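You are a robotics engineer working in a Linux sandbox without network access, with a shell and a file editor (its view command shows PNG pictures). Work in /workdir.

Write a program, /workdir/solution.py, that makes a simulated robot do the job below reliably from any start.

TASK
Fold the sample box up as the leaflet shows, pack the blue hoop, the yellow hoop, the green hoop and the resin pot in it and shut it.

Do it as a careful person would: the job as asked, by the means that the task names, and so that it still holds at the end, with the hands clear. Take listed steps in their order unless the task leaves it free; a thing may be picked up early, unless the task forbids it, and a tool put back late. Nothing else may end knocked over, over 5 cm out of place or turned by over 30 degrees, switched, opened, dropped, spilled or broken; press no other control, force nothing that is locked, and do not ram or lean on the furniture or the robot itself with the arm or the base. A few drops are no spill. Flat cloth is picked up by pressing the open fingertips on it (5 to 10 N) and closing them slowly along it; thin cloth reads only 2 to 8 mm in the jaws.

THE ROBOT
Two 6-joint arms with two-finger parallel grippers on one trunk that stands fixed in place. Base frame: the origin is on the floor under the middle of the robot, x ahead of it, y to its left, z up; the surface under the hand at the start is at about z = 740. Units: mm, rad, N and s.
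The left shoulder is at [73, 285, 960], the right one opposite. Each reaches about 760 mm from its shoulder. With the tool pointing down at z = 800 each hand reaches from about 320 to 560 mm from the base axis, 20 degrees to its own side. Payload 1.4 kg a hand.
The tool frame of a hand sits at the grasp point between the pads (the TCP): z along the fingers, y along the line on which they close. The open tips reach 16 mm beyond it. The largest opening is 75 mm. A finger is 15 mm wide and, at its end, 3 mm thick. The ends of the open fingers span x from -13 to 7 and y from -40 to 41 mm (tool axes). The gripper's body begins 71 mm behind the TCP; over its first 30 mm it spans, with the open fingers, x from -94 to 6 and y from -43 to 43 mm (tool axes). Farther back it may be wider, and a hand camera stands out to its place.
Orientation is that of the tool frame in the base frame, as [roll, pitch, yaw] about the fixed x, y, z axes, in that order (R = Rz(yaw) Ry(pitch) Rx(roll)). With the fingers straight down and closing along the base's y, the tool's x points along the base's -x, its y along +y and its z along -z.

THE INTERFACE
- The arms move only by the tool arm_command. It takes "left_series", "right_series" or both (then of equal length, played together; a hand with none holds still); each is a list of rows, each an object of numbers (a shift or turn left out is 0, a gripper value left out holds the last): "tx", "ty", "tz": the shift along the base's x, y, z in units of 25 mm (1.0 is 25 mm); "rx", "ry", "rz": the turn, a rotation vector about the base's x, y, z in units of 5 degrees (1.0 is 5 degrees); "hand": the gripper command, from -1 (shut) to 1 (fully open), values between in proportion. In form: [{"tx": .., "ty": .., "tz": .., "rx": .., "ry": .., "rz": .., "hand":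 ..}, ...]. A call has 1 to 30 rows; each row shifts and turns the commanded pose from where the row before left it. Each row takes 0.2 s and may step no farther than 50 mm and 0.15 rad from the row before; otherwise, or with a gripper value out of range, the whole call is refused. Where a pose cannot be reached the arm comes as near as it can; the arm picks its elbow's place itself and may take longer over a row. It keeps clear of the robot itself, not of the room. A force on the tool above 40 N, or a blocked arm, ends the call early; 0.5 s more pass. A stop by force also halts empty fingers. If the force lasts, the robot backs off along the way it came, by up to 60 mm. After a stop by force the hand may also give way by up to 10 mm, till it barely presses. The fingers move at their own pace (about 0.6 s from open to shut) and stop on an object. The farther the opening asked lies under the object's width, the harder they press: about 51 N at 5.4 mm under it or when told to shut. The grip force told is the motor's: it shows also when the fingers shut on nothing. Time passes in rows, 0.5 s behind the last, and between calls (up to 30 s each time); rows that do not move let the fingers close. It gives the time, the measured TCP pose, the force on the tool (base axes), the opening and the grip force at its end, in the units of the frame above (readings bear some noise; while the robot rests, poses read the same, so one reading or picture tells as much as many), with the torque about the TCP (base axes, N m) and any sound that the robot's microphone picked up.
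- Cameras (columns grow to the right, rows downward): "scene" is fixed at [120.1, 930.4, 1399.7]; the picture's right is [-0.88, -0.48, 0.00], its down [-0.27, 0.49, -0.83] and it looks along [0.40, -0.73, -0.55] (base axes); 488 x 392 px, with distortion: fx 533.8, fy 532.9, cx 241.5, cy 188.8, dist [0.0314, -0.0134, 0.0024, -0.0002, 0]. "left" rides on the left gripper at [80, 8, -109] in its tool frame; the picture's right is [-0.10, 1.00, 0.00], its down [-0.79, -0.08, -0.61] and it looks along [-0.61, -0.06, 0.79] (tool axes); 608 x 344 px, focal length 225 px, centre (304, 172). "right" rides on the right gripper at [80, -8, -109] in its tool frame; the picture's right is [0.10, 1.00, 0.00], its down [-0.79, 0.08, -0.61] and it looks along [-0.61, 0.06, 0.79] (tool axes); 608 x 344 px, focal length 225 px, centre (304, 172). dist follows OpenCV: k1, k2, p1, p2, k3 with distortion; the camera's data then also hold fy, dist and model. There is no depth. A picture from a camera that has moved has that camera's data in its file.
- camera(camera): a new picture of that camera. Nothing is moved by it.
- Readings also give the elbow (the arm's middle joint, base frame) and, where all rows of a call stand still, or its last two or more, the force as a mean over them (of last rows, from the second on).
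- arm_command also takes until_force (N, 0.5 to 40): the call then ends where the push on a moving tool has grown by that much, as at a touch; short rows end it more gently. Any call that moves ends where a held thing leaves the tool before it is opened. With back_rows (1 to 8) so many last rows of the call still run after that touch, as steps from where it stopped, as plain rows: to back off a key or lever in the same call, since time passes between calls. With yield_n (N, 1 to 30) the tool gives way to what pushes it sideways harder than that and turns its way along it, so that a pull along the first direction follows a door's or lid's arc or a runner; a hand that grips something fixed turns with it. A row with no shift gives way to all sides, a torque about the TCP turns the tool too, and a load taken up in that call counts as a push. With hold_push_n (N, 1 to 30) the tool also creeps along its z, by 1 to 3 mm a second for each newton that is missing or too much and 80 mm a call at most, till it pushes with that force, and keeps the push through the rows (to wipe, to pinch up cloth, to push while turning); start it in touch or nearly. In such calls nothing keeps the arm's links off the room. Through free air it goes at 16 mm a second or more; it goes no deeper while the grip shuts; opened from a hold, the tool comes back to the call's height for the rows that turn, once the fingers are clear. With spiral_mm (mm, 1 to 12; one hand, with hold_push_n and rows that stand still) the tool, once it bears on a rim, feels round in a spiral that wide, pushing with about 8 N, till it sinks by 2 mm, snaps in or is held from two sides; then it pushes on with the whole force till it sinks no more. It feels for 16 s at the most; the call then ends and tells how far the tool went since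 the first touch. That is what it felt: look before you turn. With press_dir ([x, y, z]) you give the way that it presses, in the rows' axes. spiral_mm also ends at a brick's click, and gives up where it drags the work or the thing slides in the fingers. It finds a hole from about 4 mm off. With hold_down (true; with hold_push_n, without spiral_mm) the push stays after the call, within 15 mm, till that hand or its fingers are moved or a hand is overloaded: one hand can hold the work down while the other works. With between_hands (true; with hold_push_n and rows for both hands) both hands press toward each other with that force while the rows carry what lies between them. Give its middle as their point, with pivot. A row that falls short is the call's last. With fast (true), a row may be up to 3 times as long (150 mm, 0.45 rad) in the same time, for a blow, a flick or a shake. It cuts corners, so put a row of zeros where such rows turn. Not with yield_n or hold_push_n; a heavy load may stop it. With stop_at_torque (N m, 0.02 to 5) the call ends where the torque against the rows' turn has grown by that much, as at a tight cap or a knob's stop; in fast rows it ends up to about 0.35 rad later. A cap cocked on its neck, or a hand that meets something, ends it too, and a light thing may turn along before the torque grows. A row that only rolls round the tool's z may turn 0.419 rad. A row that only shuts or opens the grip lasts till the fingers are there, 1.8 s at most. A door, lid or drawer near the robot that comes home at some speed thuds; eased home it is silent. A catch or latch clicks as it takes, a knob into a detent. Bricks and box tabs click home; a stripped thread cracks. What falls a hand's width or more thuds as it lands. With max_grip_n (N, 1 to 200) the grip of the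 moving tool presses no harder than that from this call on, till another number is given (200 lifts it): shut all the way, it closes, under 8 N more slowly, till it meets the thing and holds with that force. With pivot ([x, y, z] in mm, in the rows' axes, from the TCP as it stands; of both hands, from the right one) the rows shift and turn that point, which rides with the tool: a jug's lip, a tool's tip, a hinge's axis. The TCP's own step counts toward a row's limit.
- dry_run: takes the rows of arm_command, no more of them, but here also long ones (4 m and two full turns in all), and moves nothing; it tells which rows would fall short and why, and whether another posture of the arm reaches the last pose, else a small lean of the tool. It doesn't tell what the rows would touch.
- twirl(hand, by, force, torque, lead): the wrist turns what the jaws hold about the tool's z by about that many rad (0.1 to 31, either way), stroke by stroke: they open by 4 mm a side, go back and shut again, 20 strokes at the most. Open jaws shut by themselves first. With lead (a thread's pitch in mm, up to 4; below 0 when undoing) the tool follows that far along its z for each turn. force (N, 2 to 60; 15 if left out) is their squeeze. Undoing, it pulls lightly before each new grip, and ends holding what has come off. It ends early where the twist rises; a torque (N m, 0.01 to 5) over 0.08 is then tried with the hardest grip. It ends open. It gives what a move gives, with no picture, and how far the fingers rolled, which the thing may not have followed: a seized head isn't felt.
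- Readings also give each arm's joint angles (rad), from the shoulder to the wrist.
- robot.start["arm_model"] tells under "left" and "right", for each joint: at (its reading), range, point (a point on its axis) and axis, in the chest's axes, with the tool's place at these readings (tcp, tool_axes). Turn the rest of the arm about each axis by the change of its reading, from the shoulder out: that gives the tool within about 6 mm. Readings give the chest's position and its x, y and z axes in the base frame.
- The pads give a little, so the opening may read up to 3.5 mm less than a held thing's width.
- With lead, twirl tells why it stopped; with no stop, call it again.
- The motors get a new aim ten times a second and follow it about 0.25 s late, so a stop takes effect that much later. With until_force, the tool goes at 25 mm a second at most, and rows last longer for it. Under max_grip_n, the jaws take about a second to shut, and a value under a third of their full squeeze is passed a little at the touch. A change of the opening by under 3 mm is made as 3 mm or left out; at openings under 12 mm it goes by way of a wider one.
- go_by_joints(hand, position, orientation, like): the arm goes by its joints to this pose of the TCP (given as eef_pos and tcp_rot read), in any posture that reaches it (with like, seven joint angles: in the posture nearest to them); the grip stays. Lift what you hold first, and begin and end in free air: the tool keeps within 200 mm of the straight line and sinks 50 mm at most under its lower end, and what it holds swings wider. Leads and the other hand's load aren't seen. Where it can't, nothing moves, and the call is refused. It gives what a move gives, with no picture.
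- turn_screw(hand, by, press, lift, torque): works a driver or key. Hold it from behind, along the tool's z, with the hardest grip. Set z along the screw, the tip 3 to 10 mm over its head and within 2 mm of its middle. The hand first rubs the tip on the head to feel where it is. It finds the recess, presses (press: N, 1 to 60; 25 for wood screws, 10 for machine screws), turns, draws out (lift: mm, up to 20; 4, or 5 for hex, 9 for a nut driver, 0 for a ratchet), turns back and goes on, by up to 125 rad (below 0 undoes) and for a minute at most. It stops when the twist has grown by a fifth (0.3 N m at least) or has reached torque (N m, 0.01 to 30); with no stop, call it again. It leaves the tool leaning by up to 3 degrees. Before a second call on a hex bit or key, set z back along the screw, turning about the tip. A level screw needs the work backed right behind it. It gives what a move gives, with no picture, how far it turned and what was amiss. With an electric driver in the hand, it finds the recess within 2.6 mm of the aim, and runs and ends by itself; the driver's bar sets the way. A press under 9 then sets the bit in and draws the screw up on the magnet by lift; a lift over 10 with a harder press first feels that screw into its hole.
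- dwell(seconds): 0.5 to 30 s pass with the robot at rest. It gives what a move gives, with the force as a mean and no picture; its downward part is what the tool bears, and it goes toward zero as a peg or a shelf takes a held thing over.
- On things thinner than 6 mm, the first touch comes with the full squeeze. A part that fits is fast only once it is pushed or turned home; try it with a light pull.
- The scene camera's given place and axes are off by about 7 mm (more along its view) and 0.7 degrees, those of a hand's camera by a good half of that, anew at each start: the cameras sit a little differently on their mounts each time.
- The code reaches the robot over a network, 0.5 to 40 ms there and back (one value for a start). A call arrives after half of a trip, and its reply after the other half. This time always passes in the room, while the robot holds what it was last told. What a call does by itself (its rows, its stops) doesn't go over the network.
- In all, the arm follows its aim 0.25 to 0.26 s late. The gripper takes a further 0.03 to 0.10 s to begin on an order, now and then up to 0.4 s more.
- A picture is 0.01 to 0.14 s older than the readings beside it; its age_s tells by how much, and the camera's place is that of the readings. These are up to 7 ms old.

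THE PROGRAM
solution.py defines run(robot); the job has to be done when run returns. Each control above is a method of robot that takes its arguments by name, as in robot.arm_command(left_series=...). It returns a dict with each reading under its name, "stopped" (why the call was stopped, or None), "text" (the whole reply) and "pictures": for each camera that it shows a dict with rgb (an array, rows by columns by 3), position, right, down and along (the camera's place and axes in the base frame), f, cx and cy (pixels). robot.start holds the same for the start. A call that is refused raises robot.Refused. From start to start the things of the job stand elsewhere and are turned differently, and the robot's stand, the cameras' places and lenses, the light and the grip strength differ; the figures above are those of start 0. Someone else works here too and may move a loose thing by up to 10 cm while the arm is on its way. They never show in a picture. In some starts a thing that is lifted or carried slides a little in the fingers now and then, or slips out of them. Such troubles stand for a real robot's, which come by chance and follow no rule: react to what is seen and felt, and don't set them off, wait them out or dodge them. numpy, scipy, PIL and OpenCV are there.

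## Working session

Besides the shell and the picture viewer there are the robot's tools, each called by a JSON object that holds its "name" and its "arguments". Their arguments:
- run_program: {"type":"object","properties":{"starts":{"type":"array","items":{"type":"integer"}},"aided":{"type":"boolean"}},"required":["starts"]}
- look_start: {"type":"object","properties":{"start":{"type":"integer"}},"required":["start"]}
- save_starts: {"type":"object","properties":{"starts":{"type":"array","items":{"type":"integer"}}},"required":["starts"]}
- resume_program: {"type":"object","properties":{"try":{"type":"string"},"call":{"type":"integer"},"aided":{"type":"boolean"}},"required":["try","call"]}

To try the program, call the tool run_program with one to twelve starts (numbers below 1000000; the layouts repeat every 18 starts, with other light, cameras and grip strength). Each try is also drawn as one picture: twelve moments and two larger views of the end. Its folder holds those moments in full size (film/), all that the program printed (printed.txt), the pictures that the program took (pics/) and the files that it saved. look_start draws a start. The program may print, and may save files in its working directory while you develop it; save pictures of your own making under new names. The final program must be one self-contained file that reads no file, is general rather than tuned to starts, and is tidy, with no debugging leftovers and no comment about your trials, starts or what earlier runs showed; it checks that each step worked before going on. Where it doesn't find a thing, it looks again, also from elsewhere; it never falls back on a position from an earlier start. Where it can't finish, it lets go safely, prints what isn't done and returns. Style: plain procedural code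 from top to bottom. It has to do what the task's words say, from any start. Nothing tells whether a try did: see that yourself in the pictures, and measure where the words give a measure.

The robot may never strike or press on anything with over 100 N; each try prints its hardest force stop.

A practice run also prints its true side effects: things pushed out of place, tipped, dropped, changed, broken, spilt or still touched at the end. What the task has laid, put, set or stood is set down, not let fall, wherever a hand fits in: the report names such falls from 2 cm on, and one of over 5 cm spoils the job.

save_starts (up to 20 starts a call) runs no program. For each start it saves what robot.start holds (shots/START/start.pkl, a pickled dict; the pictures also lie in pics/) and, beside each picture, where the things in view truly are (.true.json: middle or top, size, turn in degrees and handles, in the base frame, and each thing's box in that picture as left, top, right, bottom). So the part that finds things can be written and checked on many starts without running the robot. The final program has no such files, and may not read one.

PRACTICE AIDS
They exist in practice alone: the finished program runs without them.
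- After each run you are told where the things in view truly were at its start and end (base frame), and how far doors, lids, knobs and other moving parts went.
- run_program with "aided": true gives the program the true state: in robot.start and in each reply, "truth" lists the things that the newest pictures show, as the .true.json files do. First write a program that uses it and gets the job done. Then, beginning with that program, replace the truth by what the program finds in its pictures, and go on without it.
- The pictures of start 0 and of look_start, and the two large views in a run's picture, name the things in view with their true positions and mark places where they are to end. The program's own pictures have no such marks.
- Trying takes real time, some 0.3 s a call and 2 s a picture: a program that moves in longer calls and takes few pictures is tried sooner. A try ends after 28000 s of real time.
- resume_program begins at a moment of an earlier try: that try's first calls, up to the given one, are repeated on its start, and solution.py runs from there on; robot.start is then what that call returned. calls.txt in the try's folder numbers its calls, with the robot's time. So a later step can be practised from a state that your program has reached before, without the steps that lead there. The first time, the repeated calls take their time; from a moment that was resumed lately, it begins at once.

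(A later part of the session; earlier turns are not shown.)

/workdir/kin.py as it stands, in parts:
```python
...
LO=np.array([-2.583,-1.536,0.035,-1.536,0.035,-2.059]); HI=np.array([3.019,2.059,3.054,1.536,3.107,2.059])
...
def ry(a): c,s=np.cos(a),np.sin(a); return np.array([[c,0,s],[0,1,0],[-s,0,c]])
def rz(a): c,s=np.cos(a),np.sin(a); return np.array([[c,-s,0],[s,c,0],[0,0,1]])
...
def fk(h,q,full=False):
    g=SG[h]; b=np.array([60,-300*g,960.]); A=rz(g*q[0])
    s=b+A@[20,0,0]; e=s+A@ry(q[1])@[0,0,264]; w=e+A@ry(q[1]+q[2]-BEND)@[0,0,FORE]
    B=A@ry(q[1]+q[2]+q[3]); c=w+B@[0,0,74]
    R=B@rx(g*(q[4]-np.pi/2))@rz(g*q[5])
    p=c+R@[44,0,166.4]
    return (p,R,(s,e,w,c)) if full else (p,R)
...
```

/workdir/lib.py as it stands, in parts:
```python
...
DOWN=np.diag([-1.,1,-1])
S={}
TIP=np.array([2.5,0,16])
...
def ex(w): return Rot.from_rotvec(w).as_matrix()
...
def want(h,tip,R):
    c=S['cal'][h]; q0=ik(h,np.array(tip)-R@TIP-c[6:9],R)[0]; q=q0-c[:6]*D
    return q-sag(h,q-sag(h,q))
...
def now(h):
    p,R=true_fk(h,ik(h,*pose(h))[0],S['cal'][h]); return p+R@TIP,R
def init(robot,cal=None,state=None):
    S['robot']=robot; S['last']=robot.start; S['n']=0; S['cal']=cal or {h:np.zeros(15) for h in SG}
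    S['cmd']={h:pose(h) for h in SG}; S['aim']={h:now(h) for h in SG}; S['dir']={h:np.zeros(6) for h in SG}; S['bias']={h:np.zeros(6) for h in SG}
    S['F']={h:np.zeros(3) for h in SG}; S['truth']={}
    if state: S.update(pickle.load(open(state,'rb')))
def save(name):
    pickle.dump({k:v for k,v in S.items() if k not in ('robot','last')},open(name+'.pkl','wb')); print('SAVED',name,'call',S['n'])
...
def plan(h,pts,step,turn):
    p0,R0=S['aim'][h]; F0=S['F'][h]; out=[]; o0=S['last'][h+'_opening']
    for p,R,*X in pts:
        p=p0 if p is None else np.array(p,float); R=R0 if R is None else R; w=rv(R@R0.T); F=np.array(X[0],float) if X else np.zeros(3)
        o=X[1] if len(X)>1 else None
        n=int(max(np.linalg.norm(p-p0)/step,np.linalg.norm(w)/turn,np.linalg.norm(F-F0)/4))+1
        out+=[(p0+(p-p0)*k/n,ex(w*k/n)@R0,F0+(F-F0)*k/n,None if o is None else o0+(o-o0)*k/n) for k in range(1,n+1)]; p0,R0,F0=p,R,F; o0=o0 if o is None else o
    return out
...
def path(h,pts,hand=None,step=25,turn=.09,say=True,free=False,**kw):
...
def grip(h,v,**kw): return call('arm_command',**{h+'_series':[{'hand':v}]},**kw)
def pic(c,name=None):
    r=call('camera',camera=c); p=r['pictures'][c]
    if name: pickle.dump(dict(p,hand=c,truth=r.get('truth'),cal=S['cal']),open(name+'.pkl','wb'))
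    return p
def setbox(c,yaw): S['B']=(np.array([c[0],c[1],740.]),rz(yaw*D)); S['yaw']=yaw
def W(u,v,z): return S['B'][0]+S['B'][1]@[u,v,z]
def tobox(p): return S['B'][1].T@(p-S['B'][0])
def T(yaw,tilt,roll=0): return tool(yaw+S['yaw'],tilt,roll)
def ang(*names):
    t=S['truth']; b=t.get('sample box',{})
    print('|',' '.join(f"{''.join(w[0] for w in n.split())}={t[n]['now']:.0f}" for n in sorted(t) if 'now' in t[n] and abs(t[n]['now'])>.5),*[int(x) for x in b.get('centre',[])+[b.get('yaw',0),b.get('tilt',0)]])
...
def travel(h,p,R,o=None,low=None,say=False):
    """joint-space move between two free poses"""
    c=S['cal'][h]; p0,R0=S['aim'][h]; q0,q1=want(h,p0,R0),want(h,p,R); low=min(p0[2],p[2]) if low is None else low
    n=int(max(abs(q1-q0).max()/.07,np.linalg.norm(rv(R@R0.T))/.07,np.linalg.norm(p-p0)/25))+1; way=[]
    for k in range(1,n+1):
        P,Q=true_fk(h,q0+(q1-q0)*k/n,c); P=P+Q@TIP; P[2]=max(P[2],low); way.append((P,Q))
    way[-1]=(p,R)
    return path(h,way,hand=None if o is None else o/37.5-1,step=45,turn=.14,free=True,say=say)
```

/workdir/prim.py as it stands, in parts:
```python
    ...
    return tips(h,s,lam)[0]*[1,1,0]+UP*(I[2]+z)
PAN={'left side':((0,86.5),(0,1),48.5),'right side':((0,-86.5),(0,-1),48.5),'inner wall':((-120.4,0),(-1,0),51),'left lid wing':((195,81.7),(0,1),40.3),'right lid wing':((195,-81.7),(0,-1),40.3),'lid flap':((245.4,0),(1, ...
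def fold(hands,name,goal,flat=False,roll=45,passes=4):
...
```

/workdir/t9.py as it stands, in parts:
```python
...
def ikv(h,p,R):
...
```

{"name": "resume_program", "arguments": {"try": "020_start0", "call": 5, "aided": true}}

```text
start 0: the program ran to its end; ended at 126 s after 120 calls; force stops 0; side effects: none; picture: runs/021_start0/film.png
truly, at the start (base frame, mm): sample box middle [375.0, 17.0, 741.0], turned -80.0 degrees; blue hoop middle [428.0, -212.0, 758.0], turned 169.0 degrees; sample box inside top [377.0, 17.0, 743.0], turned -80.0 degrees; yellow hoop middle [350.0, -197.0, 758.0], turned 169.0 degrees; green hoop middle [413.0, -295.0, 758.0], turned 169.0 degrees; resin pot middle [334.0, -280.0, 759.0], turned 169.0 degrees; sample box front wall middle [283.0, 1.0, 741.0], turned to -0.0 degrees (shut 90.0, open 0.0); sample box wall top middle [256.0, -3.0, 741.0], turned to -0.0 degrees (shut 90.0, open 0.0); sample box inner wall middle [230.0, -8.0, 741.0], turned to -0.0 degrees (shut 90.0, open 0.0); sample box left front ear middle [263.0, 110.0, 741.0], turned to -0.0 degrees (shut 90.0, open 0.0); sample box right front ear middle [300.0, -108.0, 741.0], turned to -0.0 degrees (shut 90.0, open 0.0); sample board middle [381.0, -246.0, 744.0], turned 169.0 degrees; sample box left side middle [357.0, 126.0, 741.0], turned to 0.0 degrees (shut 90.0, open 0.0); sample box right side middle [394.0, -92.0, 741.0], turned to 0.0 degrees (shut 90.0, open 0.0); sample box back wall middle [467.0, 33.0, 741.0], turned to -0.0 degrees (shut 90.0, open 0.0); sample box left back ear middle [448.0, 141.0, 741.0], turned to 0.0 degrees (shut 90.0, open 0.0)
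truly, at the end (base frame, mm): sample box middle [376.0, 19.0, 742.0], turned -80.0 degrees; blue hoop middle [428.0, -212.0, 758.0], turned 169.0 degrees; sample box inside top [377.0, 19.0, 743.0], turned -80.0 degrees; yellow hoop middle [350.0, -197.0, 758.0], turned 169.0 degrees; green hoop middle [413.0, -295.0, 758.0], turned 169.0 degrees; resin pot middle [334.0, -280.0, 759.0], turned 169.0 degrees; sample box left side middle [356.0, 128.0, 743.0], turned to 3.4 degrees (shut 90.0, open 0.0); sample box right side middle [395.0, -90.0, 742.0], turned to 0.1 degrees (shut 90.0, open 0.0); sample box left back ear middle [448.0, 144.0, 743.0], turned to 0.0 degrees (shut 90.0, open 0.0); sample box left front ear middle [263.0, 111.0, 743.0], turned to 0.0 degrees (shut 90.0, open 0.0); sample box front wall middle [284.0, 3.0, 742.0], turned to 0.0 degrees (shut 90.0, open 0.0); sample box back wall middle [468.0, 35.0, 742.0], turned to 0.0 degrees (shut 90.0, open 0.0); sample box right back ear middle [486.0, -74.0, 742.0], turned to 0.0 degrees (shut 90.0, open 0.0); sample box right front ear middle [302.0, -107.0, 742.0], turned to 0.0 degrees (shut 90.0, open 0.0); sample box wall top middle [257.0, -2.0, 742.0], turned to -0.0 degrees (shut 90.0, open 0.0); sample box inner wall middle [230.0, -7.0, 742.0], turned to -0.0 degrees (shut 90.0, open 0.0)
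truly, parts that move: sample box front wall turns from 90 (shut) to 0 (open) degrees: -0 at the start, -0 to -0 on the way, 0 at the end; sample box wall top turns from 90 (shut) to 0 (open) degrees: -0 at the start, -0 to -0 on the way, -0 at the end; sample box inner wall turns from 90 (shut) to 0 (open) degrees: -0 at the start, -0 to -0 on the way, -0 at the end; sample box left front ear turns from 90 (shut) to 0 (open) degrees: -0 at the start, -0 to -0 on the way, 0 at the end; sample box right front ear turns from 90 (shut) to 0 (open) degrees: -0 at the start, -0 to -0 on the way, 0 at the end; sample box left side turns from 90 (shut) to 0 (open) degrees: 0 at the start, 0 to 19.4 on the way, 3.4 at the end; sample box right side turns from 90 (shut) to 0 (open) degrees: 0 at the start, 0 to 0.1 on the way, 0.1 at the end; sample box back wall turns from 90 (shut) to 0 (open) degrees: -0 at the start, -0 to -0 on the way, 0 at the end
10 14 -2.5 15 z 0.1 o 68.0 2.4(0.5,66.2) 5.5(2.9,66.2) 8.1(5.2,66.0) 12.2(8.8,65.8) 14.4(10.3,65.6) [375.0, 19.0]
5 14 -2.5 15 z 0.8 o 66.8 3.3(0.5,66.8) 5.9(2.7,66.8) 8.7(4.9,66.4) 13.0(8.6,66.2) 15.0(10.6,66.2) [375.0, 20.0]
20 14 -2.5 25 z 1.0 o 67.0 2.6(-3.4,67.0) 5.6(0.0,66.8) 8.6(2.0,66.8) 13.6(6.3,66.4) 17.2(9.3,66.0) [375.0, 23.0]
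10 0 -2.5 15 z 0.4 o 64.8 4.9(1.2,64.8) 7.3(3.1,64.8) 10.1(5.5,64.6) 13.9(8.5,64.2) 18.2(12.1,64.0) [374.0, 24.0]
10 30 -2.5 15 z -0.1 o 68.4 5.1(1.1,68.2) 7.9(3.2,68.2) 11.1(5.8,68.0) 15.1(9.1,67.6) 19.4(12.8,67.4) [374.0, 25.0]
10 14 -4 15 z 2.9 o 61.6 8.3(0.2,60.2) 10.9(2.5,60.2) 13.2(4.3,60.0) 17.0(7.7,60.0) 18.6(9.0,59.6) [375.0, 24.0]
10 14 -1 15 z -0.4 o 65.4 4.7(0.9,65.2) 7.6(3.4,65.2) 10.1(5.5,65.0) 14.7(9.3,63.6) 18.4(12.2,62.0) [375.0, 23.0]
10 -10 -2.5 15 z 2.5 o 68.8 7.0(-1.2,68.6) 9.4(1.4,68.4) 11.3(3.2,68.4) 13.1(6.6,68.2) 17.3(10.1,68.0) [375.0, 22.0]
```

```bash
cd /workdir
cat > prim2.py <<'E'
from lib import *
from t9 import ikv
UP=np.array([0,0,1.]); OTHER={'left':'right','right':'left'}; ZERO=np.zeros(3)
def A(*x): return np.array(x,float)
def unit(v): v=np.array(v,float); return v/np.linalg.norm(v)
def setopen(h,o,**kw): return grip(h,o/37.5-1,**kw)
def locate():
    b=S['truth']['sample box']; setbox(b['centre'],b['yaw']+90)
def angle(n): return S['truth'][n]['now']
def look(h,say=True):
    pic(h); locate()
    if say: ang()
def go(h,way,**kw):
    """waypoints (tip,R,force,opening) in the box frame"""
    B=S['B'][1]; kw.setdefault('say',False)
    return path(h,[(W(*w[0]),B@w[1],B@(w[2] if len(w)>2 else ZERO),*w[3:]) for w in way],**kw)
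def at(h): p,R=now(h); return tobox(p),S['B'][1].T@R
def aim(h): p,R=S['aim'][h]; return tobox(p),S['B'][1].T@R
def grid():
    out=[]
    for t in range(0,61,5):
        for az in np.linspace(0,360,max(1,int(np.sin(t*D)*72)),endpoint=False):
            L=ex(np.array([np.sin(az*D),-np.cos(az*D),0])*t*D)
            out+=[L@rz(r*D)@DOWN for r in range(0,360,10)]
    return np.array(out)
GRID=grid()
CORN=np.array([[-4.5,-2,0],[-4.5,2,0],[4,-2,0],[4,2,0]])
def support(R,n): return (CORN@R.T@n).max()
def shape(o):
    P=[]
    for s in (8,18,30,44,58,72,87):
        t=1+.1*s
        P+=[(x,g*(o/2+t),16-s,t) for g in (1,-1) for x in np.linspace(6.5-t,-2-.95*s+t,2+s//22)]
    P+=[(x,y,-88,18) for x in (-78,-44,-10) for y in (-36,0,36)]+[(-44,0,z,36) for z in (-120,-166)]+[(80,0,-109,26),(50,0,-115,12),(22,0,-118,12)]
    P=np.array(P,float); P[:,:3]-=TIP; return P
def spheres(h,p,R,o=0):
    """base-frame spheres of the arm with its tip at the box-frame pose"""
    p,R=W(*p),S['B'][1]@R; P=shape(o); s,e,w,c=fk(h,want(h,p,R),True)[2]
    arm=[np.r_[a+(b-a)*k+S['cal'][h][6:9],38] for a,b,n in ((c,w,2),(w,e,6),(e,s,5)) for k in np.arange(1,n+1)/n]
    return np.vstack([np.c_[p+P[:,:3]@R.T,P[:,3]],arm])
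from scipy.spatial.distance import cdist
def gap(X,Y):
    big=X[X[:,3]>9]; low=big[big[:,2]<960]
    g=min((big[:,2]-big[:,3]).min()-740,(np.hypot(np.maximum(0,low[:,0]-135),np.maximum(0,abs(low[:,2]-878)-28))-low[:,3]).min(initial=99))
    return min(g,(cdist(X[:,:3],Y[:,:3])-X[:,3:]-Y[:,3]).min(initial=99))
def best(h,P,R,cost,avoid=(),o=0,need=.15,room=15):
    """P (n,k,3), R (n,k,3,3): n ways of k poses each; the cheapest that is in reach and clear"""
    c=S['cal'][h]; O,B=S['B']; n=len(cost); k=max(P.shape[-2],R.shape[-3]); P=np.broadcast_to(P,(n,k,3)); R=np.broadcast_to(R,(n,k,3,3))
    ix=np.argsort(cost)[:8000]; Rs=B@R[ix]
    q=ikv(h,O+P[ix]@B.T-c[6:9]-Rs@TIP,Rs)[0]-c[:6]*D
    m=np.minimum(np.minimum(q-LO,HI-q).min(-1),(q[...,2]-BEND)/2-.1).min(1)
    sc=cost[ix]+300*np.maximum(0,need-m)+1000*(m<0); top=(1e9,); avoid=np.vstack([np.zeros((0,4)),*avoid])
    for j in np.argsort(sc)[:300]:
        if sc[j]>top[0]: break
        X=np.vstack([spheres(h,p,r,o) for p,r in zip(P[ix[j]],R[ix[j]])]); g=gap(X,avoid)
        if sc[j]+2*max(0,room-g)<top[0]: top=(sc[j]+2*max(0,room-g),j,g,X)
    s,j,g,X=top; Rb=R[ix[j],0]
    S['pick']=f'{h[0]} cost {s:.0f} m {m[j]:.2f} gap {g:.0f} z {deg(Rb[:2,2]).round()} cam {np.degrees(np.arctan2(Rb[1,0],Rb[0,0])):.0f}'
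    return ix[j],X,s
def deg(x): return np.degrees(np.arcsin(np.clip(x,-1,1)))
STIFF=GRID@unit([46,0,182])
def body(h): return spheres(h,*aim(h),S['last'][h+'_opening'])
def goto(h,P,R,o=0,z=75):
    p,Q=aim(h)
    if p[2]<z-10: go(h,[(A(p[0],p[1],z),Q)])
    travel(h,W(P[0],P[1],z),S['B'][1]@R,o)
def touch(h,P,R):
    """lower the tip on to P; gives how much higher than expected it met something"""
    go(h,[(P+UP*8,R)],free=True,step=15); go(h,[(P-UP*6,R)],until_force=3,step=3)
    return at(h)[0][2]-P[2]
def holdplan(h,spots,avoid):
    out=[]
    for P in spots:
        P=A(*P,2.8); i,X,s=best(h,A(P,P+UP*75),GRID[:,None],np.degrees(np.arccos(-STIFF[:,2]))*.5,avoid,need=.2,room=30); out.append((s,P,GRID[i],X,S['pick']))
    s,P,R,X,t=min(out,key=lambda x:x[0]); print('hold',P,t); return P,R
def hold(h,P,R,N=22):
    goto(h,P,R); touch(h,P+UP*support(R,-UP),R); go(h,[(at(h)[0],R,-UP*N)])
def letgo(h,z=75):
    p,R=at(h); p[2]=aim(h)[0][2]; go(h,[(p+UP*5,R)],step=5); go(h,[(A(*p[:2],z),R)])
PAN={'left side':((0,86.5),(0,1),48.5),'right side':((0,-86.5),(0,-1),48.5),'inner wall':((-120.4,0),(-1,0),51),'left lid wing':((195,81.7),(0,1),40.3),'right lid wing':((195,-81.7),(0,-1),40.3),'lid flap':((245.4,0),(1,0),38.8)}
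def panel(name):
    O,e,L=PAN[name]; O=np.r_[O,1.4]; e=np.r_[e,0.]
    return O,e,L,lambda t:e*np.cos(t*D)+UP*np.sin(t*D)
def span(I,T,s,lam):
    c=unit(T-I); z=unit(-UP+c*c[2]); R=np.array([np.cross(s*c,z),s*c,z]).T@ry(-lam*D)
    return (I+T)/2+R@[-4*np.sign(lam),0,0],R
def liftplan(h,name,avoid=(),roll=24):
    O,e,L,ray=panel(name); I=O-(67-L)*e+UP*1.4; opts=[(s,lam) for s in (1,-1) for lam in range(-15,36,5)]
    ways=[[span(I+UP*z,I+UP*z+o*ray(t),s,lam) for z,o,t in ((0,74,-2.5),(0,64,roll),(70,74,0))] for s,lam in opts]
    i,X,c=best(h,A(*[[p for p,_ in w] for w in ways]),A(*[[r for _,r in w] for w in ways]),A(*[abs(l-14)*.4 for _,l in opts]),avoid,70); print('lift',S['pick'])
    return opts[i],X
def lift(h,name,how,roll=24):
    O,e,L,ray=panel(name); X=67-L; I=O-X*e+UP*1.4; F=-UP*17
    goto(h,*span(I,I+74*ray(-2.5),*how),74); look(h,False)
    I[2]+=touch(h,*span(I,I+74*ray(-2.5),*how))
    go(h,[(*span(I,I+74*ray(-2.5),*how),F)])
    go(h,[(*span(I,I+67*ray(-2.5),*how),F)],hand=50/37.5-1,max_grip_n=7); o=setopen(h,50,max_grip_n=7)[h+'_opening']
    def chord(t): return o-67+X*np.cos(t*D)+np.sqrt(L*L-(X*np.sin(t*D))**2)
    go(h,[(*span(I,I+chord(t)*ray(t),*how),F) for t in np.r_[0,2,4,np.arange(roll,5,-3.5)[::-1]]],step=3,say=True)
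    go(h,[(*span(I,I+oo*ray(t),*how),F,oo) for t,oo in ((roll-2,74),(8,74))],step=5)
    go(h,[(*span(I+UP*6,I+UP*6+74*ray(8),*how),ZERO),span(I+UP*70,I+UP*70+74*ray(0),*how)],step=12)
def sweepplan(h,name,avoid=(),alpha=8):
    O,e,L,ray=panel(name); a=np.cross(e,UP)
    i,X,c=best(h,A(O+L*ray(0),O+L*ray(60),O+32*ray(136),O+L*e+UP*75),GRID[:,None],abs(deg(-STIFF@e)-alpha)+.3*abs(deg(STIFF@a))+.7*abs(deg(GRID[:,:,1]@a)),avoid); print('sweep',S['pick'])
    return GRID[i],X
def sweep(h,name,R,goal,H=3.5,r=32):
    O,e,L,ray=panel(name); k=support(R,-e); low=support(R,-UP)
    goto(h,O+(L+k+8)*e,R); look(h); a0=angle(name)
    def edge(t,x=0): return O+L*ray(t)+(k+1.5+x)*e+UP*(low-min(12,L*np.sin(a0*D)-1.5))
    go(h,[(edge(a0,9)+UP*10,R)],free=True); go(h,[(edge(a0,9),R)],free=True)
    go(h,[(edge(a0),R,-e*H)]+[(edge(t),R,-e*H) for t in np.arange(65,a0+4,-8)[::-1]],step=3,say=True)
    def face(t):
        m=ray(t+90); return O+r*ray(t)-m*(1.4+support(R,m)),R,m*(1.5+t/45)
    go(h,[face(t) for t in np.arange(goal,89,-11)[::-1]],step=4,say=True)
    go(h,[(face(t)[0]+UP*3,R) for t in (110,85)]+[(O+35*e+UP*40,R),(O+35*e+UP*75,R)],step=8)
E
cat > solution.py <<'E'
import sys; sys.path.insert(0,'/workdir')
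from prim2 import *
def run(robot):
    init(robot,pickle.load(open('/workdir/cal0.pkl','rb'))); setbox([375.2,17],9.8)
    for h,g in (('left',1),('right',-1)):
        o=OTHER[h]; name=h+' side'
        how,X1=liftplan(h,name); R,X2=sweepplan(h,name)
        goto(h,(0,g*150),R,z=100)
        hold(o,*holdplan(o,[(u,-g*60) for u in (-40,0,40)],[X1,X2]))
        lift(h,name,how)
        sweep(h,name,R,138); look(h)
        letgo(o); save(h)
E
```

```text
(no output)
```

{"name": "run_program", "arguments": {"starts": [0], "aided": true}}

```text
start 0: the program ran to its end; ended at 91 s after 51 calls; force stops 0; side effects: none; picture: runs/022_start0/film.png
truly, at the start (base frame, mm): sample box middle [375.0, 17.0, 741.0], turned -80.0 degrees; blue hoop middle [428.0, -212.0, 758.0], turned 169.0 degrees; sample box inside top [377.0, 17.0, 743.0], turned -80.0 degrees; yellow hoop middle [350.0, -197.0, 758.0], turned 169.0 degrees; green hoop middle [413.0, -295.0, 758.0], turned 169.0 degrees; resin pot middle [334.0, -280.0, 759.0], turned 169.0 degrees; sample box front wall middle [283.0, 1.0, 741.0], turned to -0.0 degrees (shut 90.0, open 0.0); sample box wall top middle [256.0, -3.0, 741.0], turned to -0.0 degrees (shut 90.0, open 0.0); sample box inner wall middle [230.0, -8.0, 741.0], turned to -0.0 degrees (shut 90.0, open 0.0); sample box left front ear middle [263.0, 110.0, 741.0], turned to -0.0 degrees (shut 90.0, open 0.0); sample box right front ear middle [300.0, -108.0, 741.0], turned to -0.0 degrees (shut 90.0, open 0.0); sample board middle [381.0, -246.0, 744.0], turned 169.0 degrees; sample box left side middle [357.0, 126.0, 741.0], turned to 0.0 degrees (shut 90.0, open 0.0); sample box right side middle [394.0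, -92.0, 741.0], turned to 0.0 degrees (shut 90.0, open 0.0); sample box back wall middle [467.0, 33.0, 741.0], turned to -0.0 degrees (shut 90.0, open 0.0); sample box left back ear middle [448.0, 141.0, 741.0], turned to 0.0 degrees (shut 90.0, open 0.0)
truly, at the end (base frame, mm): sample box middle [376.0, 17.0, 742.0], turned -80.0 degrees; blue hoop middle [428.0, -212.0, 758.0], turned 169.0 degrees; sample box inside top [378.0, 18.0, 743.0], turned -80.0 degrees; yellow hoop middle [350.0, -197.0, 758.0], turned 169.0 degrees; green hoop middle [413.0, -295.0, 758.0], turned 169.0 degrees; resin pot middle [334.0, -280.0, 759.0], turned 169.0 degrees; sample box right side middle [395.0, -92.0, 742.0], turned to 0.0 degrees (shut 90.0, open 0.0); sample box left side middle [357.0, 126.0, 742.0], turned to 0.8 degrees (shut 90.0, open 0.0); sample box front wall middle [284.0, 1.0, 742.0], turned to 0.0 degrees (shut 90.0, open 0.0); sample box right front ear middle [301.0, -108.0, 742.0], turned to 0.0 degrees (shut 90.0, open 0.0); sample box right back ear middle [486.0, -76.0, 742.0], turned to 0.0 degrees (shut 90.0, open 0.0); sample box left front ear middle [264.0, 110.0, 742.0], turned to 0.0 degrees (shut 90.0, open 0.0); sample box wall top middle [257.0, -3.0, 742.0], turned to -0.0 degrees (shut 90.0, open 0.0); sample box back wall middle [468.0, 33.0, 742.0], turned to -0.0 degrees (shut 90.0, open 0.0); sample box inner wall middle [230.0, -8.0, 742.0], turned to -0.0 degrees (shut 90.0, open 0.0); sample board middle [381.0, -246.0, 744.0], turned 169.0 degrees
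truly, parts that move: sample box front wall turns from 90 (shut) to 0 (open) degrees: -0 at the start, -0 to -0 on the way, 0 at the end; sample box wall top turns from 90 (shut) to 0 (open) degrees: -0 at the start, -0 to -0 on the way, -0 at the end; sample box inner wall turns from 90 (shut) to 0 (open) degrees: -0 at the start, -0 to -0 on the way, -0 at the end; sample box left front ear turns from 90 (shut) to 0 (open) degrees: -0 at the start, -0 to -0 on the way, 0 at the end; sample box right front ear turns from 90 (shut) to 0 (open) degrees: -0 at the start, -0 to -0 on the way, 0 at the end; sample box left side turns from 90 (shut) to 0 (open) degrees: 0 at the start, 0 to 0.8 on the way, 0.8 at the end; sample box right side turns from 90 (shut) to 0 (open) degrees: 0 at the start, 0 to 0 on the way, 0 at the end; sample box back wall turns from 90 (shut) to 0 (open) degrees: -0 at the start, -0 to -0 on the way, -0 at the end
lift l cost 0 m 0.54 gap 67 z [15. -2.] cam -179
sweep l cost 3 m 0.75 gap 75 z [ 11. -10.] cam -179
hold [-40.  -60.    2.8] r cost 23 m 0.76 gap 21 z [20.  0.] cam 148
13 l aim [ 3.9 98.  17.5] err [-0.3 -4.5 -7.6] F [ 0.1 -0.7 20.6] o 49.2 0.2  | ls=1 375 18 741 -80 0
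| ls=1 375 18 741 -80 0
20 l aim [  0.  110.5  47.3] err [ 3.3 -8.6  6.4] F [ 0.   1.3 -0.3] o 0.0 28.1  | ls=1 375 18 741 -80 0
21 l aim [-0.  64.8 25.1] err [ 1.1 -7.3  2.6] F [-0.5  1.4  0.7] o 0.0 28.1  | ls=1 375 18 741 -80 0
| ls=1 375 18 741 -80 0
SAVED left call 25
lift r cost 0 m 0.48 gap 67 z [15.  2.] cam 179
sweep r cost 3 m 0.62 gap 75 z [11. 10.] cam 179
hold [-40.   60.    2.8] l cost 23 m 0.67 gap 21 z [20.  0.] cam -148
39 r aim [  3.9 -98.2  17.2] err [-0.4  4.1 -8.3] F [-1.4 -0.6 21.3] o 50.0 0.1  | ls=1 376 18 741 -80 0
| ls=1 376 18 741 -80 0
46 r aim [  -0.  -110.5   48. ] err [-0.1  8.1  2.8] F [ 0.2  0.4 -0.7] o 0.0 28.8  | ls=1 376 17 741 -80 0
47 r aim [  0.  -64.8  25.1] err [0.9 7.5 0.7] F [-0.6 -0.7  0.6] o 0.0 28.8  | ls=1 376 17 741 -80 0
| ls=1 376 17 741 -80 0
SAVED right call 51
```

```bash
cd /workdir && sed -n 6,16p runs/022_start0/calls.txt | cut -c1-330; sed -n 5,16p runs/021_start0/calls.txt | cut -c1-330
```

```text
6 12.4 s arm_command
7 12.4 s camera
8 14.0 s arm_command
9 15.5 s arm_command
10 17.0 s arm_command
11 18.2 s arm_command
12 19.0 s arm_command
13 21.3 s arm_command
14 22.6 s arm_command
15 25.2 s arm_command
16 26.5 s arm_command
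5 11.2 s arm_command
6 12.5 s arm_command
7 12.5 s camera
8 13.4 s arm_command
9 14.9 s arm_command
10 16.3 s arm_command
11 17.1 s arm_command
12 17.8 s arm_command
13 19.1 s arm_command
14 19.8 s arm_command
15 20.5 s arm_command
16 21.2 s arm_command
```

```bash
cd /workdir && python3 - <<'E'
s=open('prim2.py').read()
s=s.replace("""    go(h,[(*span(I,I+74*ray(-2.5),*how),F)])
""","""    tell(h,how,'touch')
    go(h,[(*span(I,I+74*ray(-2.5),*how),F)]); tell(h,how,'press'); pic(h,'a'+h)
""")
s=s.replace("""max_grip_n=7)[h+'_opening']
""","""max_grip_n=7)[h+'_opening']; tell(h,how,'shut'); pic(h,'b'+h)
""")
s=s.replace("def liftplan","""def tell(h,how,t):
    p,R=at(h); p=p+R@[4*np.sign(how[1]),0,0]; o=S['last'][h+'_opening']; d=R[:,1]*how[0]*o/2
    print(t,p-d,p+d,o,S['B'][1].T@S['last'][h+'_wrist_force'])
def liftplan""")
open('prim2.py','w').write(s)
E
cat > solution.py <<'E'
import sys; sys.path.insert(0,'/workdir')
from prim2 import *
def run(robot):
    init(robot,pickle.load(open('/workdir/cal0.pkl','rb'))); setbox([375.2,17],9.8)
    for h,g in (('left',1),):
        o=OTHER[h]; name=h+' side'
        how,X1=liftplan(h,name); R,X2=sweepplan(h,name)
        goto(h,(0,g*150),R,z=100)
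        hold(o,*holdplan(o,[(u,-g*60) for u in (-40,0,40)],[X1,X2])); save('held')
        lift(h,name,how)
        lift(h,name,how)
E
```

```text
(no output)
```

{"name": "run_program", "arguments": {"starts": [0], "aided": true}}

```text
start 0: the program ran to its end; ended at 38 s after 29 calls; force stops 0; side effects: sample box is still touched; picture: runs/023_start0/film.png
truly, at the start (base frame, mm): sample box middle [375.0, 17.0, 741.0], turned -80.0 degrees; blue hoop middle [428.0, -212.0, 758.0], turned 169.0 degrees; sample box inside top [377.0, 17.0, 743.0], turned -80.0 degrees; yellow hoop middle [350.0, -197.0, 758.0], turned 169.0 degrees; green hoop middle [413.0, -295.0, 758.0], turned 169.0 degrees; resin pot middle [334.0, -280.0, 759.0], turned 169.0 degrees; sample box front wall middle [283.0, 1.0, 741.0], turned to -0.0 degrees (shut 90.0, open 0.0); sample box wall top middle [256.0, -3.0, 741.0], turned to -0.0 degrees (shut 90.0, open 0.0); sample box inner wall middle [230.0, -8.0, 741.0], turned to -0.0 degrees (shut 90.0, open 0.0); sample box left front ear middle [263.0, 110.0, 741.0], turned to -0.0 degrees (shut 90.0, open 0.0); sample box right front ear middle [300.0, -108.0, 741.0], turned to -0.0 degrees (shut 90.0, open 0.0); sample board middle [381.0, -246.0, 744.0], turned 169.0 degrees; sample box left side middle [357.0, 126.0, 741.0], turned to 0.0 degrees (shut 90.0, open 0.0); sample box right side middle [394.0, -92.0, 741.0], turned to 0.0 degrees (shut 90.0, open 0.0); sample box back wall middle [467.0, 33.0, 741.0], turned to -0.0 degrees (shut 90.0, open 0.0); sample box left back ear middle [448.0, 141.0, 741.0], turned to 0.0 degrees (shut 90.0, open 0.0)
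truly, at the end (base frame, mm): sample box middle [375.0, 20.0, 741.0], turned -80.0 degrees; blue hoop middle [428.0, -212.0, 758.0], turned 169.0 degrees; sample box inside top [377.0, 20.0, 743.0], turned -80.0 degrees; yellow hoop middle [350.0, -197.0, 758.0], turned 169.0 degrees; green hoop middle [413.0, -295.0, 758.0], turned 169.0 degrees; resin pot middle [334.0, -280.0, 759.0], turned 169.0 degrees; sample box right side middle [394.0, -89.0, 742.0], turned to 0.0 degrees (shut 90.0, open 0.0); sample box right front ear middle [301.0, -105.0, 742.0], turned to 0.0 degrees (shut 90.0, open 0.0); sample box front wall middle [283.0, 4.0, 742.0], turned to 0.0 degrees (shut 90.0, open 0.0); sample box left side middle [356.0, 129.0, 745.0], turned to 7.2 degrees (shut 90.0, open 0.0); sample box wall top middle [256.0, -1.0, 742.0], turned to -0.0 degrees (shut 90.0, open 0.0); sample box inner wall middle [230.0, -6.0, 742.0], turned to -0.0 degrees (shut 90.0, open 0.0); sample box left back ear middle [447.0, 145.0, 745.0], turned to 0.0 degrees (shut 90.0, open 0.0); sample box left front ear middle [262.0, 112.0, 745.0], turned to 0.0 degrees (shut 90.0, open 0.0); sample box right back ear middle [486.0, -72.0, 742.0], turned to 0.0 degrees (shut 90.0, open 0.0); sample box back wall middle [467.0, 36.0, 742.0], turned to 0.0 degrees (shut 90.0, open 0.0)
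truly, parts that move: sample box front wall turns from 90 (shut) to 0 (open) degrees: -0 at the start, -0 to -0 on the way, 0 at the end; sample box wall top turns from 90 (shut) to 0 (open) degrees: -0 at the start, -0 to -0 on the way, -0 at the end; sample box inner wall turns from 90 (shut) to 0 (open) degrees: -0 at the start, -0 to -0 on the way, -0 at the end; sample box left front ear turns from 90 (shut) to 0 (open) degrees: -0 at the start, -0 to -0 on the way, 0 at the end; sample box right front ear turns from 90 (shut) to 0 (open) degrees: -0 at the start, -0 to -0 on the way, 0 at the end; sample box left side turns from 90 (shut) to 0 (open) degrees: 0 at the start, 0 to 27.5 on the way, 7.2 at the end; sample box right side turns from 90 (shut) to 0 (open) degrees: 0 at the start, 0 to 0 on the way, 0 at the end; sample box back wall turns from 90 (shut) to 0 (open) degrees: -0 at the start, -0 to -0 on the way, 0 at the end
lift l cost 0 m 0.54 gap 67 z [15. -2.] cam -179
sweep l cost 3 m 0.75 gap 75 z [ 11. -10.] cam -179
hold [-40.  -60.    2.8] r cost 23 m 0.76 gap 21 z [20.  0.] cam 148
SAVED held call 5
touch [ 2.1 69.   2.5] [  1.1 143.3  -0.2] 74.4 [-1.8  1.2  2.2]
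press [-1.4 70.9  0.5] [ -0.8 144.9  -2.1] 74.0 [-0.3 -1.9 24.4]
shut [-2.8 72.6 -0.4] [ -2.2 140.7  -2.3] 68.2 [ 0.4  3.1 26. ]
15 l aim [ 3.9 97.7 17.2] err [-0.7 -3.8 -8. ] F [-0.6 -0.2 18.7] o 48.4 0.1  |  375 18 741 -80 0
touch [ 2.2 66.2  5. ] [  2.9 140.5   0.2] 74.4 [-0.5 -0.3  3.1]
press [ 1.8 70.3  0.4] [  1.2 144.2  -1.9] 74.0 [-1.3 -2.  22.1]
shut [ 0.2 70.8  0.3] [ -0.2 140.8  -1.3] 70.0 [ 0.1  2.7 21.9]
27 l aim [ 3.9 98.6 19. ] err [ 0.7  1.4 -6.8] F [ 1.3  1.7 20.5] o 64.8 9.8  | ls=28 375 20 741 -80 0
```

```bash
cd /workdir && cat > solution.py <<'E'
import sys; sys.path.insert(0,'/workdir')
from prim2 import *
def run(robot):
    init(robot,state='/workdir/runs/023_start0/held.pkl')
    h='left'; name='left side'; O,e,L,ray=panel(name); X=18.5; base=dict(G=7,N=17,lam=15,ts=(0,2,4,6.5),t0=-2.5)
    for var in ({},dict(G=12),dict(G=20,N=25),dict(G=4),dict(N=10),dict(ts=np.arange(-2,6.6,.5)),dict(ts=(6.5,)),dict(lam=0),dict(lam=30),dict(t0=-4.5)):
      c=dict(base,**var); how=(1,c['lam']); t0=c['t0']; F=-UP*c['N']; out=[]
      for rep in range(3):
        I=O-X*e+UP*1.4
        go(h,[span(I+UP*14,I+UP*14+74*ray(t0),*how)],hand=74/37.5-1); locate()
        z=touch(h,*span(I,I+74*ray(t0),*how)); I[2]+=z
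        go(h,[(*span(I,I+74*ray(t0),*how),F)])
        go(h,[(*span(I,I+67*ray(t0),*how),F)],hand=50/37.5-1,max_grip_n=c['G']); r=setopen(h,50,max_grip_n=c['G']); o=r[h+'_opening']
        r=go(h,[(*span(I,I+o*ray(t),*how),F) for t in c['ts']],step=30)
        out.append(f"{angle(name):.1f}(z{z:.1f} o{o:.0f}>{r[h+'_opening']:.0f} r{deg(at(h)[1][2,1]):.1f})")
        go(h,[(*span(I,I+o*ray(t0),*how),F)],step=3); setopen(h,74)
        go(h,[span(I+UP*6,I+UP*6+74*ray(t0),*how)],step=3)
      print({k:str(v)[:12] for k,v in var.items()},*out)
    pic(h); ang()
E
```

```text
(no output)
```

{"name": "resume_program", "arguments": {"try": "023_start0", "call": 5, "aided": true}}

```text
start 0: the program ran to its end; ended at 360 s after 301 calls; force stops 0; side effects: sample box is still touched; picture: runs/024_start0/film.png
truly, at the start (base frame, mm): sample box middle [375.0, 17.0, 741.0], turned -80.0 degrees; blue hoop middle [428.0, -212.0, 758.0], turned 169.0 degrees; sample box inside top [377.0, 17.0, 743.0], turned -80.0 degrees; yellow hoop middle [350.0, -197.0, 758.0], turned 169.0 degrees; green hoop middle [413.0, -295.0, 758.0], turned 169.0 degrees; resin pot middle [334.0, -280.0, 759.0], turned 169.0 degrees; sample box front wall middle [283.0, 1.0, 741.0], turned to -0.0 degrees (shut 90.0, open 0.0); sample box wall top middle [256.0, -3.0, 741.0], turned to -0.0 degrees (shut 90.0, open 0.0); sample box inner wall middle [230.0, -8.0, 741.0], turned to -0.0 degrees (shut 90.0, open 0.0); sample box left front ear middle [263.0, 110.0, 741.0], turned to -0.0 degrees (shut 90.0, open 0.0); sample box right front ear middle [300.0, -108.0, 741.0], turned to -0.0 degrees (shut 90.0, open 0.0); sample board middle [381.0, -246.0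, 744.0], turned 169.0 degrees; sample box left side middle [357.0, 126.0, 741.0], turned to 0.0 degrees (shut 90.0, open 0.0); sample box right side middle [394.0, -92.0, 741.0], turned to 0.0 degrees (shut 90.0, open 0.0); sample box back wall middle [467.0, 33.0, 741.0], turned to -0.0 degrees (shut 90.0, open 0.0); sample box left back ear middle [448.0, 141.0, 741.0], turned to 0.0 degrees (shut 90.0, open 0.0)
truly, at the end (base frame, mm): sample box middle [382.0, -6.0, 742.0], turned -79.0 degrees; blue hoop middle [428.0, -216.0, 758.0], turned 171.0 degrees; sample box inside top [384.0, -6.0, 743.0], turned -79.0 degrees; yellow hoop middle [349.0, -202.0, 758.0], turned 171.0 degrees; green hoop middle [414.0, -298.0, 758.0], turned 171.0 degrees; resin pot middle [335.0, -285.0, 759.0], turned 171.0 degrees; sample box left side middle [361.0, 103.0, 742.0], turned to 1.7 degrees (shut 90.0, open 0.0); sample box front wall middle [291.0, -24.0, 742.0], turned to 0.1 degrees (shut 90.0, open 0.0); sample box wall top middle [264.0, -30.0, 742.0], turned to -0.0 degrees (shut 90.0, open 0.0); sample box right side middle [404.0, -114.0, 742.0], turned to 0.0 degrees (shut 90.0, open 0.0); sample box right front ear middle [311.0, -133.0, 742.0], turned to 0.1 degrees (shut 90.0, open 0.0); sample box left back ear middle [451.0, 121.0, 742.0], turned to 0.1 degrees (shut 90.0, open 0.0); sample box left front ear middle [267.0, 84.0, 742.0], turned to 0.1 degrees (shut 90.0, open 0.0); sample box inner wall middle [238.0, -35.0, 742.0], turned to 0.0 degrees (shut 90.0, open 0.0); sample box back wall middle [474.0, 13.0, 742.0], turned to 0.0 degrees (shut 90.0, open 0.0); sample box right back ear middle [495.0, -96.0, 742.0], turned to 0.0 degrees (shut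 90.0, open 0.0)
truly, parts that move: sample box front wall turns from 90 (shut) to 0 (open) degrees: -0 at the start, -0 to 0.1 on the way, 0.1 at the end; sample box wall top turns from 90 (shut) to 0 (open) degrees: -0 at the start, -0 to -0 on the way, -0 at the end; sample box inner wall turns from 90 (shut) to 0 (open) degrees: -0 at the start, -0 to -0 on the way, 0 at the end; sample box left front ear turns from 90 (shut) to 0 (open) degrees: -0 at the start, -0 to 0.1 on the way, 0.1 at the end; sample box right front ear turns from 90 (shut) to 0 (open) degrees: -0 at the start, -0 to 0.1 on the way, 0.1 at the end; sample box left side turns from 90 (shut) to 0 (open) degrees: 0 at the start, -0.1 to 14.9 on the way, 1.7 at the end; sample box right side turns from 90 (shut) to 0 (open) degrees: 0 at the start, 0 to 0 on the way, 0 at the end; sample box back wall turns from 90 (shut) to 0 (open) degrees: -0 at the start, -0 to -0 on the way, 0 at the end
{} 0.0(z0.2 o72>55 r4.8) 11.8(z0.7 o65>64 r6.7) 12.1(z0.4 o67>66 r6.6)
{'G': '12'} 12.2(z1.1 o68>67 r6.7) 12.1(z0.7 o67>66 r6.7) 12.2(z0.7 o68>67 r6.7)
{'G': '20', 'N': '25'} 12.6(z0.9 o67>66 r7.2) 12.1(z0.6 o65>65 r7.0) 12.5(z1.2 o68>67 r7.2)
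{'G': '4'} 11.0(z0.5 o68>67 r6.8) 11.4(z1.1 o69>66 r6.6) 11.9(z0.6 o67>66 r6.6)
{'N': '10'} 11.9(z0.8 o66>66 r6.6) 12.3(z0.7 o65>64 r7.0) 13.3(z0.8 o62>56 r8.3)
{'ts': '[-2.  -1.5 -'} 12.9(z1.0 o67>66 r6.7) 12.5(z0.7 o68>67 r6.5) 11.3(z0.8 o69>65 r6.3)
{'ts': '(6.5,)'} 12.3(z1.2 o69>66 r6.9) 12.1(z0.6 o64>63 r6.9) 12.7(z0.8 o66>66 r7.1)
{'lam': '0'} 12.1(z0.7 o68>67 r6.1) 11.9(z0.9 o66>66 r6.1) 12.3(z1.0 o68>67 r6.4)
{'lam': '30'} 11.2(z0.6 o68>67 r6.3) 10.0(z1.9 o67>67 r5.6) 10.1(z1.2 o67>67 r5.6)
{'t0': '-4.5'} 13.6(z3.9 o59>56 r8.8) 14.6(z4.0 o59>57 r8.8) 14.9(z3.6 o60>56 r8.9)
| ls=2 382 -6 742 -79 0
```

```bash
cd /workdir
python3 - <<'E'
s=open('prim2.py').read()
a=s.index("def lift(h"); b=s.index("def sweepplan")
s=s[:a]+'''def lift(h,name,how,roll=26):
    O,e,L,ray=panel(name); X=68-L; I=O-X*e+UP*1.4; F=-UP*18
    goto(h,*span(I,I+74*ray(-2.8),*how),74); look(h,False)
    I[2]+=touch(h,*span(I,I+74*ray(-2.8),*how))
    go(h,[(*span(I,I+74*ray(-2.8),*how),F)])
    go(h,[(*span(I,I+68*ray(-2.8),*how),F)],hand=45/37.5-1,max_grip_n=12); o=setopen(h,45,max_grip_n=12)[h+'_opening']
    def chord(t): return o-68+X*np.cos(t*D)+np.sqrt(L*L-(X*np.sin(t*D))**2)
    r=go(h,[(*span(I,I+chord(t)*ray(t),*how),F) for t in np.r_[-2.2,-1.6,-1,0,2,4,np.arange(roll,5,-3.5)[::-1]]],step=4)
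    print('lifted',o,r[h+'_opening'],f'roll {deg(at(h)[1][2,1]):.1f}',r['stopped'],end=' '); ang()
    go(h,[(*span(I,I+oo*ray(t),*how),F,oo) for t,oo in ((roll-2,74),(8,74))],step=5)
    go(h,[(*span(I+UP*6,I+UP*6+74*ray(8),*how),ZERO),span(I+UP*70,I+UP*70+74*ray(0),*how)],step=12)
'''+s[b:]
open('prim2.py','w').write(s)
E
cat > solution.py <<'E'
import sys; sys.path.insert(0,'/workdir')
from prim2 import *
def run(robot):
    init(robot,pickle.load(open('/workdir/cal0.pkl','rb'))); setbox([375.2,17],9.8)
    for h,g in (('left',1),('right',-1)):
        o=OTHER[h]; name=h+' side'
        goto(o,(0,-g*190),aim(o)[1],z=120)
        how,X1=liftplan(h,name,[body(o)]); lift(h,name,how); look(h)
        R,X2=sweepplan(h,name)
        goto(h,(0,g*150),R,z=80)
        hold(o,*holdplan(o,[(u,-g*50) for u in (-30,0,30)],[X2]))
        sweep(h,name,R,138); look(h)
        letgo(o); save(h)
E
```

```text
(no output)
```

{"name": "run_program", "arguments": {"starts": [0], "aided": true}}

```text
start 0: the program ran to its end; ended at 89 s after 55 calls; force stops 0; side effects: none; picture: runs/025_start0/film.png
truly, at the start (base frame, mm): sample box middle [375.0, 17.0, 741.0], turned -80.0 degrees; blue hoop middle [428.0, -212.0, 758.0], turned 169.0 degrees; sample box inside top [377.0, 17.0, 743.0], turned -80.0 degrees; yellow hoop middle [350.0, -197.0, 758.0], turned 169.0 degrees; green hoop middle [413.0, -295.0, 758.0], turned 169.0 degrees; resin pot middle [334.0, -280.0, 759.0], turned 169.0 degrees; sample box front wall middle [283.0, 1.0, 741.0], turned to -0.0 degrees (shut 90.0, open 0.0); sample box wall top middle [256.0, -3.0, 741.0], turned to -0.0 degrees (shut 90.0, open 0.0); sample box inner wall middle [230.0, -8.0, 741.0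], turned to -0.0 degrees (shut 90.0, open 0.0); sample box left front ear middle [263.0, 110.0, 741.0], turned to -0.0 degrees (shut 90.0, open 0.0); sample box right front ear middle [300.0, -108.0, 741.0], turned to -0.0 degrees (shut 90.0, open 0.0); sample board middle [381.0, -246.0, 744.0], turned 169.0 degrees; sample box left side middle [357.0, 126.0, 741.0], turned to 0.0 degrees (shut 90.0, open 0.0); sample box right side middle [394.0, -92.0, 741.0], turned to 0.0 degrees (shut 90.0, open 0.0); sample box back wall middle [467.0, 33.0, 741.0], turned to -0.0 degrees (shut 90.0, open 0.0); sample box left back ear middle [448.0, 141.0, 741.0], turned to 0.0 degrees (shut 90.0, open 0.0)
truly, at the end (base frame, mm): sample box middle [375.0, 4.0, 742.0], turned -80.0 degrees; blue hoop middle [428.0, -212.0, 758.0], turned 169.0 degrees; sample box inside top [376.0, 4.0, 743.0], turned -80.0 degrees; yellow hoop middle [350.0, -197.0, 758.0], turned 169.0 degrees; green hoop middle [413.0, -295.0, 758.0], turned 169.0 degrees; resin pot middle [334.0, -280.0, 759.0], turned 169.0 degrees; sample box right side middle [391.0, -91.0, 764.0], turned to 65.6 degrees (shut 90.0, open 0.0); sample box left side middle [356.0, 110.0, 753.0], turned to 27.5 degrees (shut 90.0, open 0.0); sample box left front ear middle [262.0, 94.0, 753.0], turned to 0.0 degrees (shut 90.0, open 0.0); sample box front wall middle [283.0, -12.0, 742.0], turned to 0.1 degrees (shut 90.0, open 0.0); sample box right back ear middle [482.0, -75.0, 763.0], turned to 0.2 degrees (shut 90.0, open 0.0); sample box right front ear middle [298.0, -107.0, 763.0], turned to 0.0 degrees (shut 90.0, open 0.0); sample box wall top middle [256.0, -17.0, 742.0], turned to -0.0 degrees (shut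 90.0, open 0.0); sample box inner wall middle [229.0, -21.0, 742.0], turned to -0.0 degrees (shut 90.0, open 0.0); sample board middle [381.0, -246.0, 744.0], turned 169.0 degrees; sample box left back ear middle [447.0, 126.0, 753.0], turned to 0.0 degrees (shut 90.0, open 0.0)
truly, parts that move: sample box front wall turns from 90 (shut) to 0 (open) degrees: -0 at the start, -0 to 0.2 on the way, 0.1 at the end; sample box wall top turns from 90 (shut) to 0 (open) degrees: -0 at the start, -0 to -0 on the way, -0 at the end; sample box inner wall turns from 90 (shut) to 0 (open) degrees: -0 at the start, -0 to -0 on the way, -0 at the end; sample box left front ear turns from 90 (shut) to 0 (open) degrees: -0 at the start, -0 to -0 on the way, 0 at the end; sample box right front ear turns from 90 (shut) to 0 (open) degrees: -0 at the start, -0 to 0.1 on the way, 0 at the end; sample box left side turns from 90 (shut) to 0 (open) degrees: 0 at the start, 0 to 57.2 on the way, 27.5 at the end; sample box right side turns from 90 (shut) to 0 (open) degrees: 0 at the start, 0 to 131 on the way, 65.6 at the end; sample box back wall turns from 90 (shut) to 0 (open) degrees: -0 at the start, -0 to -0 on the way, -0 at the end
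lift l cost 0 m 0.54 gap 67 z [15. -2.] cam -179
lifted 65.6 59.8 roll 26.9 None | ls=40 375 20 741 -80 0
| ls=15 374 18 742 -80 0
sweep l cost 3 m 0.76 gap 75 z [ 11. -10.] cam -179
hold [-30.  -50.    2.8] r cost 0 m 0.61 gap 30 z [14. -5.] cam 160
| ls=15 374 18 741 -80 0
22 l aim [  0.  110.5  35.3] err [6.1 4.1 0.2] F [ 0.3  4.  -2.1] o 0.0 3.5  | ls=57 374 18 741 -80 0
23 l aim [-0.  64.8 25.1] err [ 3.1 49.2 -4.9] F [ 1.4 17.3  9.9] o 0.0 4.2  | ls=34 375 6 741 -80 0
| ls=28 375 6 741 -80 0
SAVED left call 27
lift r cost 0 m 0.51 gap 67 z [15.  2.] cam 179
lifted 67.2 62.2 roll -26.4 None | ls=28 rs=41 376 2 741 -80 0
| ls=28 rs=16 375 4 741 -80 0
sweep r cost 3 m 0.64 gap 75 z [11. 10.] cam 179
hold [-30.   50.    2.8] l cost 0 m 0.65 gap 30 z [14.  5.] cam -160
| ls=28 rs=16 375 4 741 -80 0
50 r aim [  -0.  -110.5   34.9] err [ 4.7 -3.9  0.1] F [ 1.4 -4.3 -2. ] o 0.0 4.3  | ls=28 rs=56 375 4 741 -80 0
51 r aim [  0.  -64.8  25.1] err [ 2.1 -2.5  0.7] F [-1.1 -2.6  4. ] o 0.0 3.8  | ls=28 rs=131 375 4 741 -80 0
| ls=28 rs=66 375 4 741 -80 0
SAVED right call 55
```

```bash
cd /workdir
python3 - <<'E'
s=open('prim2.py').read()
s=s.replace("alpha=8):","alpha=24):")
a=s.index("def sweep(h")
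s=s[:a]+'''def sweep(h,name,R,goal,H=3,r=34):
    O,e,L,ray=panel(name); low=support(R,-UP); z=R[:,2]
    goto(h,O+(L+12)*e,R); look(h,False); a0=angle(name)
    def edge(t,x=0):
        d=min(13,(L*np.sin(t*D)-low-2)/-z[2])
        return O+L*ray(t)+d*z+e*(support(R,-e)+.2*d+1+x)
    go(h,[(edge(a0,10)-z*15,R)],free=True); go(h,[(edge(a0,10),R)],free=True)
    def face(t):
        m=ray(t+90); return O+r*ray(t)-m*(1.4+support(R,m)),R,m*(2+t/50)
    go(h,[(edge(a0),R,-e*H)]+[(edge(t),R,-e*H) for t in np.arange(76,a0+4,-8)[::-1]],step=3,say=True)
    go(h,[face(t) for t in np.arange(goal,89,-11)[::-1]],step=4,say=True)
    go(h,[(face(t)[0]+UP*3,R) for t in (110,85)]+[(O+35*e+UP*40,R),(O+35*e+UP*75,R)],step=8)
def hinge(side,end,sa):
    """ear: hinge foot, hinge direction, flat direction, inward direction"""
    up=A(0,side*np.cos(sa*D),np.sin(sa*D)); return A(end*65.7,side*86.5,1.4),up,A(end,0,0),A(0,-side*np.sin(sa*D),np.cos(sa*D))
def earname(side,end): return f"{'left' if side>0 else 'right'} {'back' if end>0 else 'front'} ear"
def earplan(h,side,end,avoid=()):
    P=A([end*98,side*115,20],[end*66,side*55,20],[end*35,side*75,20],[end*98,side*115,75])
    i,X,c=best(h,P,GRID[:,None],np.degrees(np.arccos(-GRID[:,2,2]))*.5+abs(deg(GRID[:,0,1]))*.5,avoid); print('ear',S['pick'])
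    return GRID[i],X
'''
s=s.replace("    travel(h,W(P[0],P[1],z),S['B'][1]@R,o)","    travel(h,W(P[0],P[1],z),S['B'][1]@R,o)")
open('prim2.py','w').write(s)
s=open('lib.py').read()
s=s.replace("step=45,turn=.14,free=True,say=say)","step=45,turn=.14,free=True,say=say,max_grip_n=200)")
open('lib.py','w').write(s)
E
```

```text
(no output)
```

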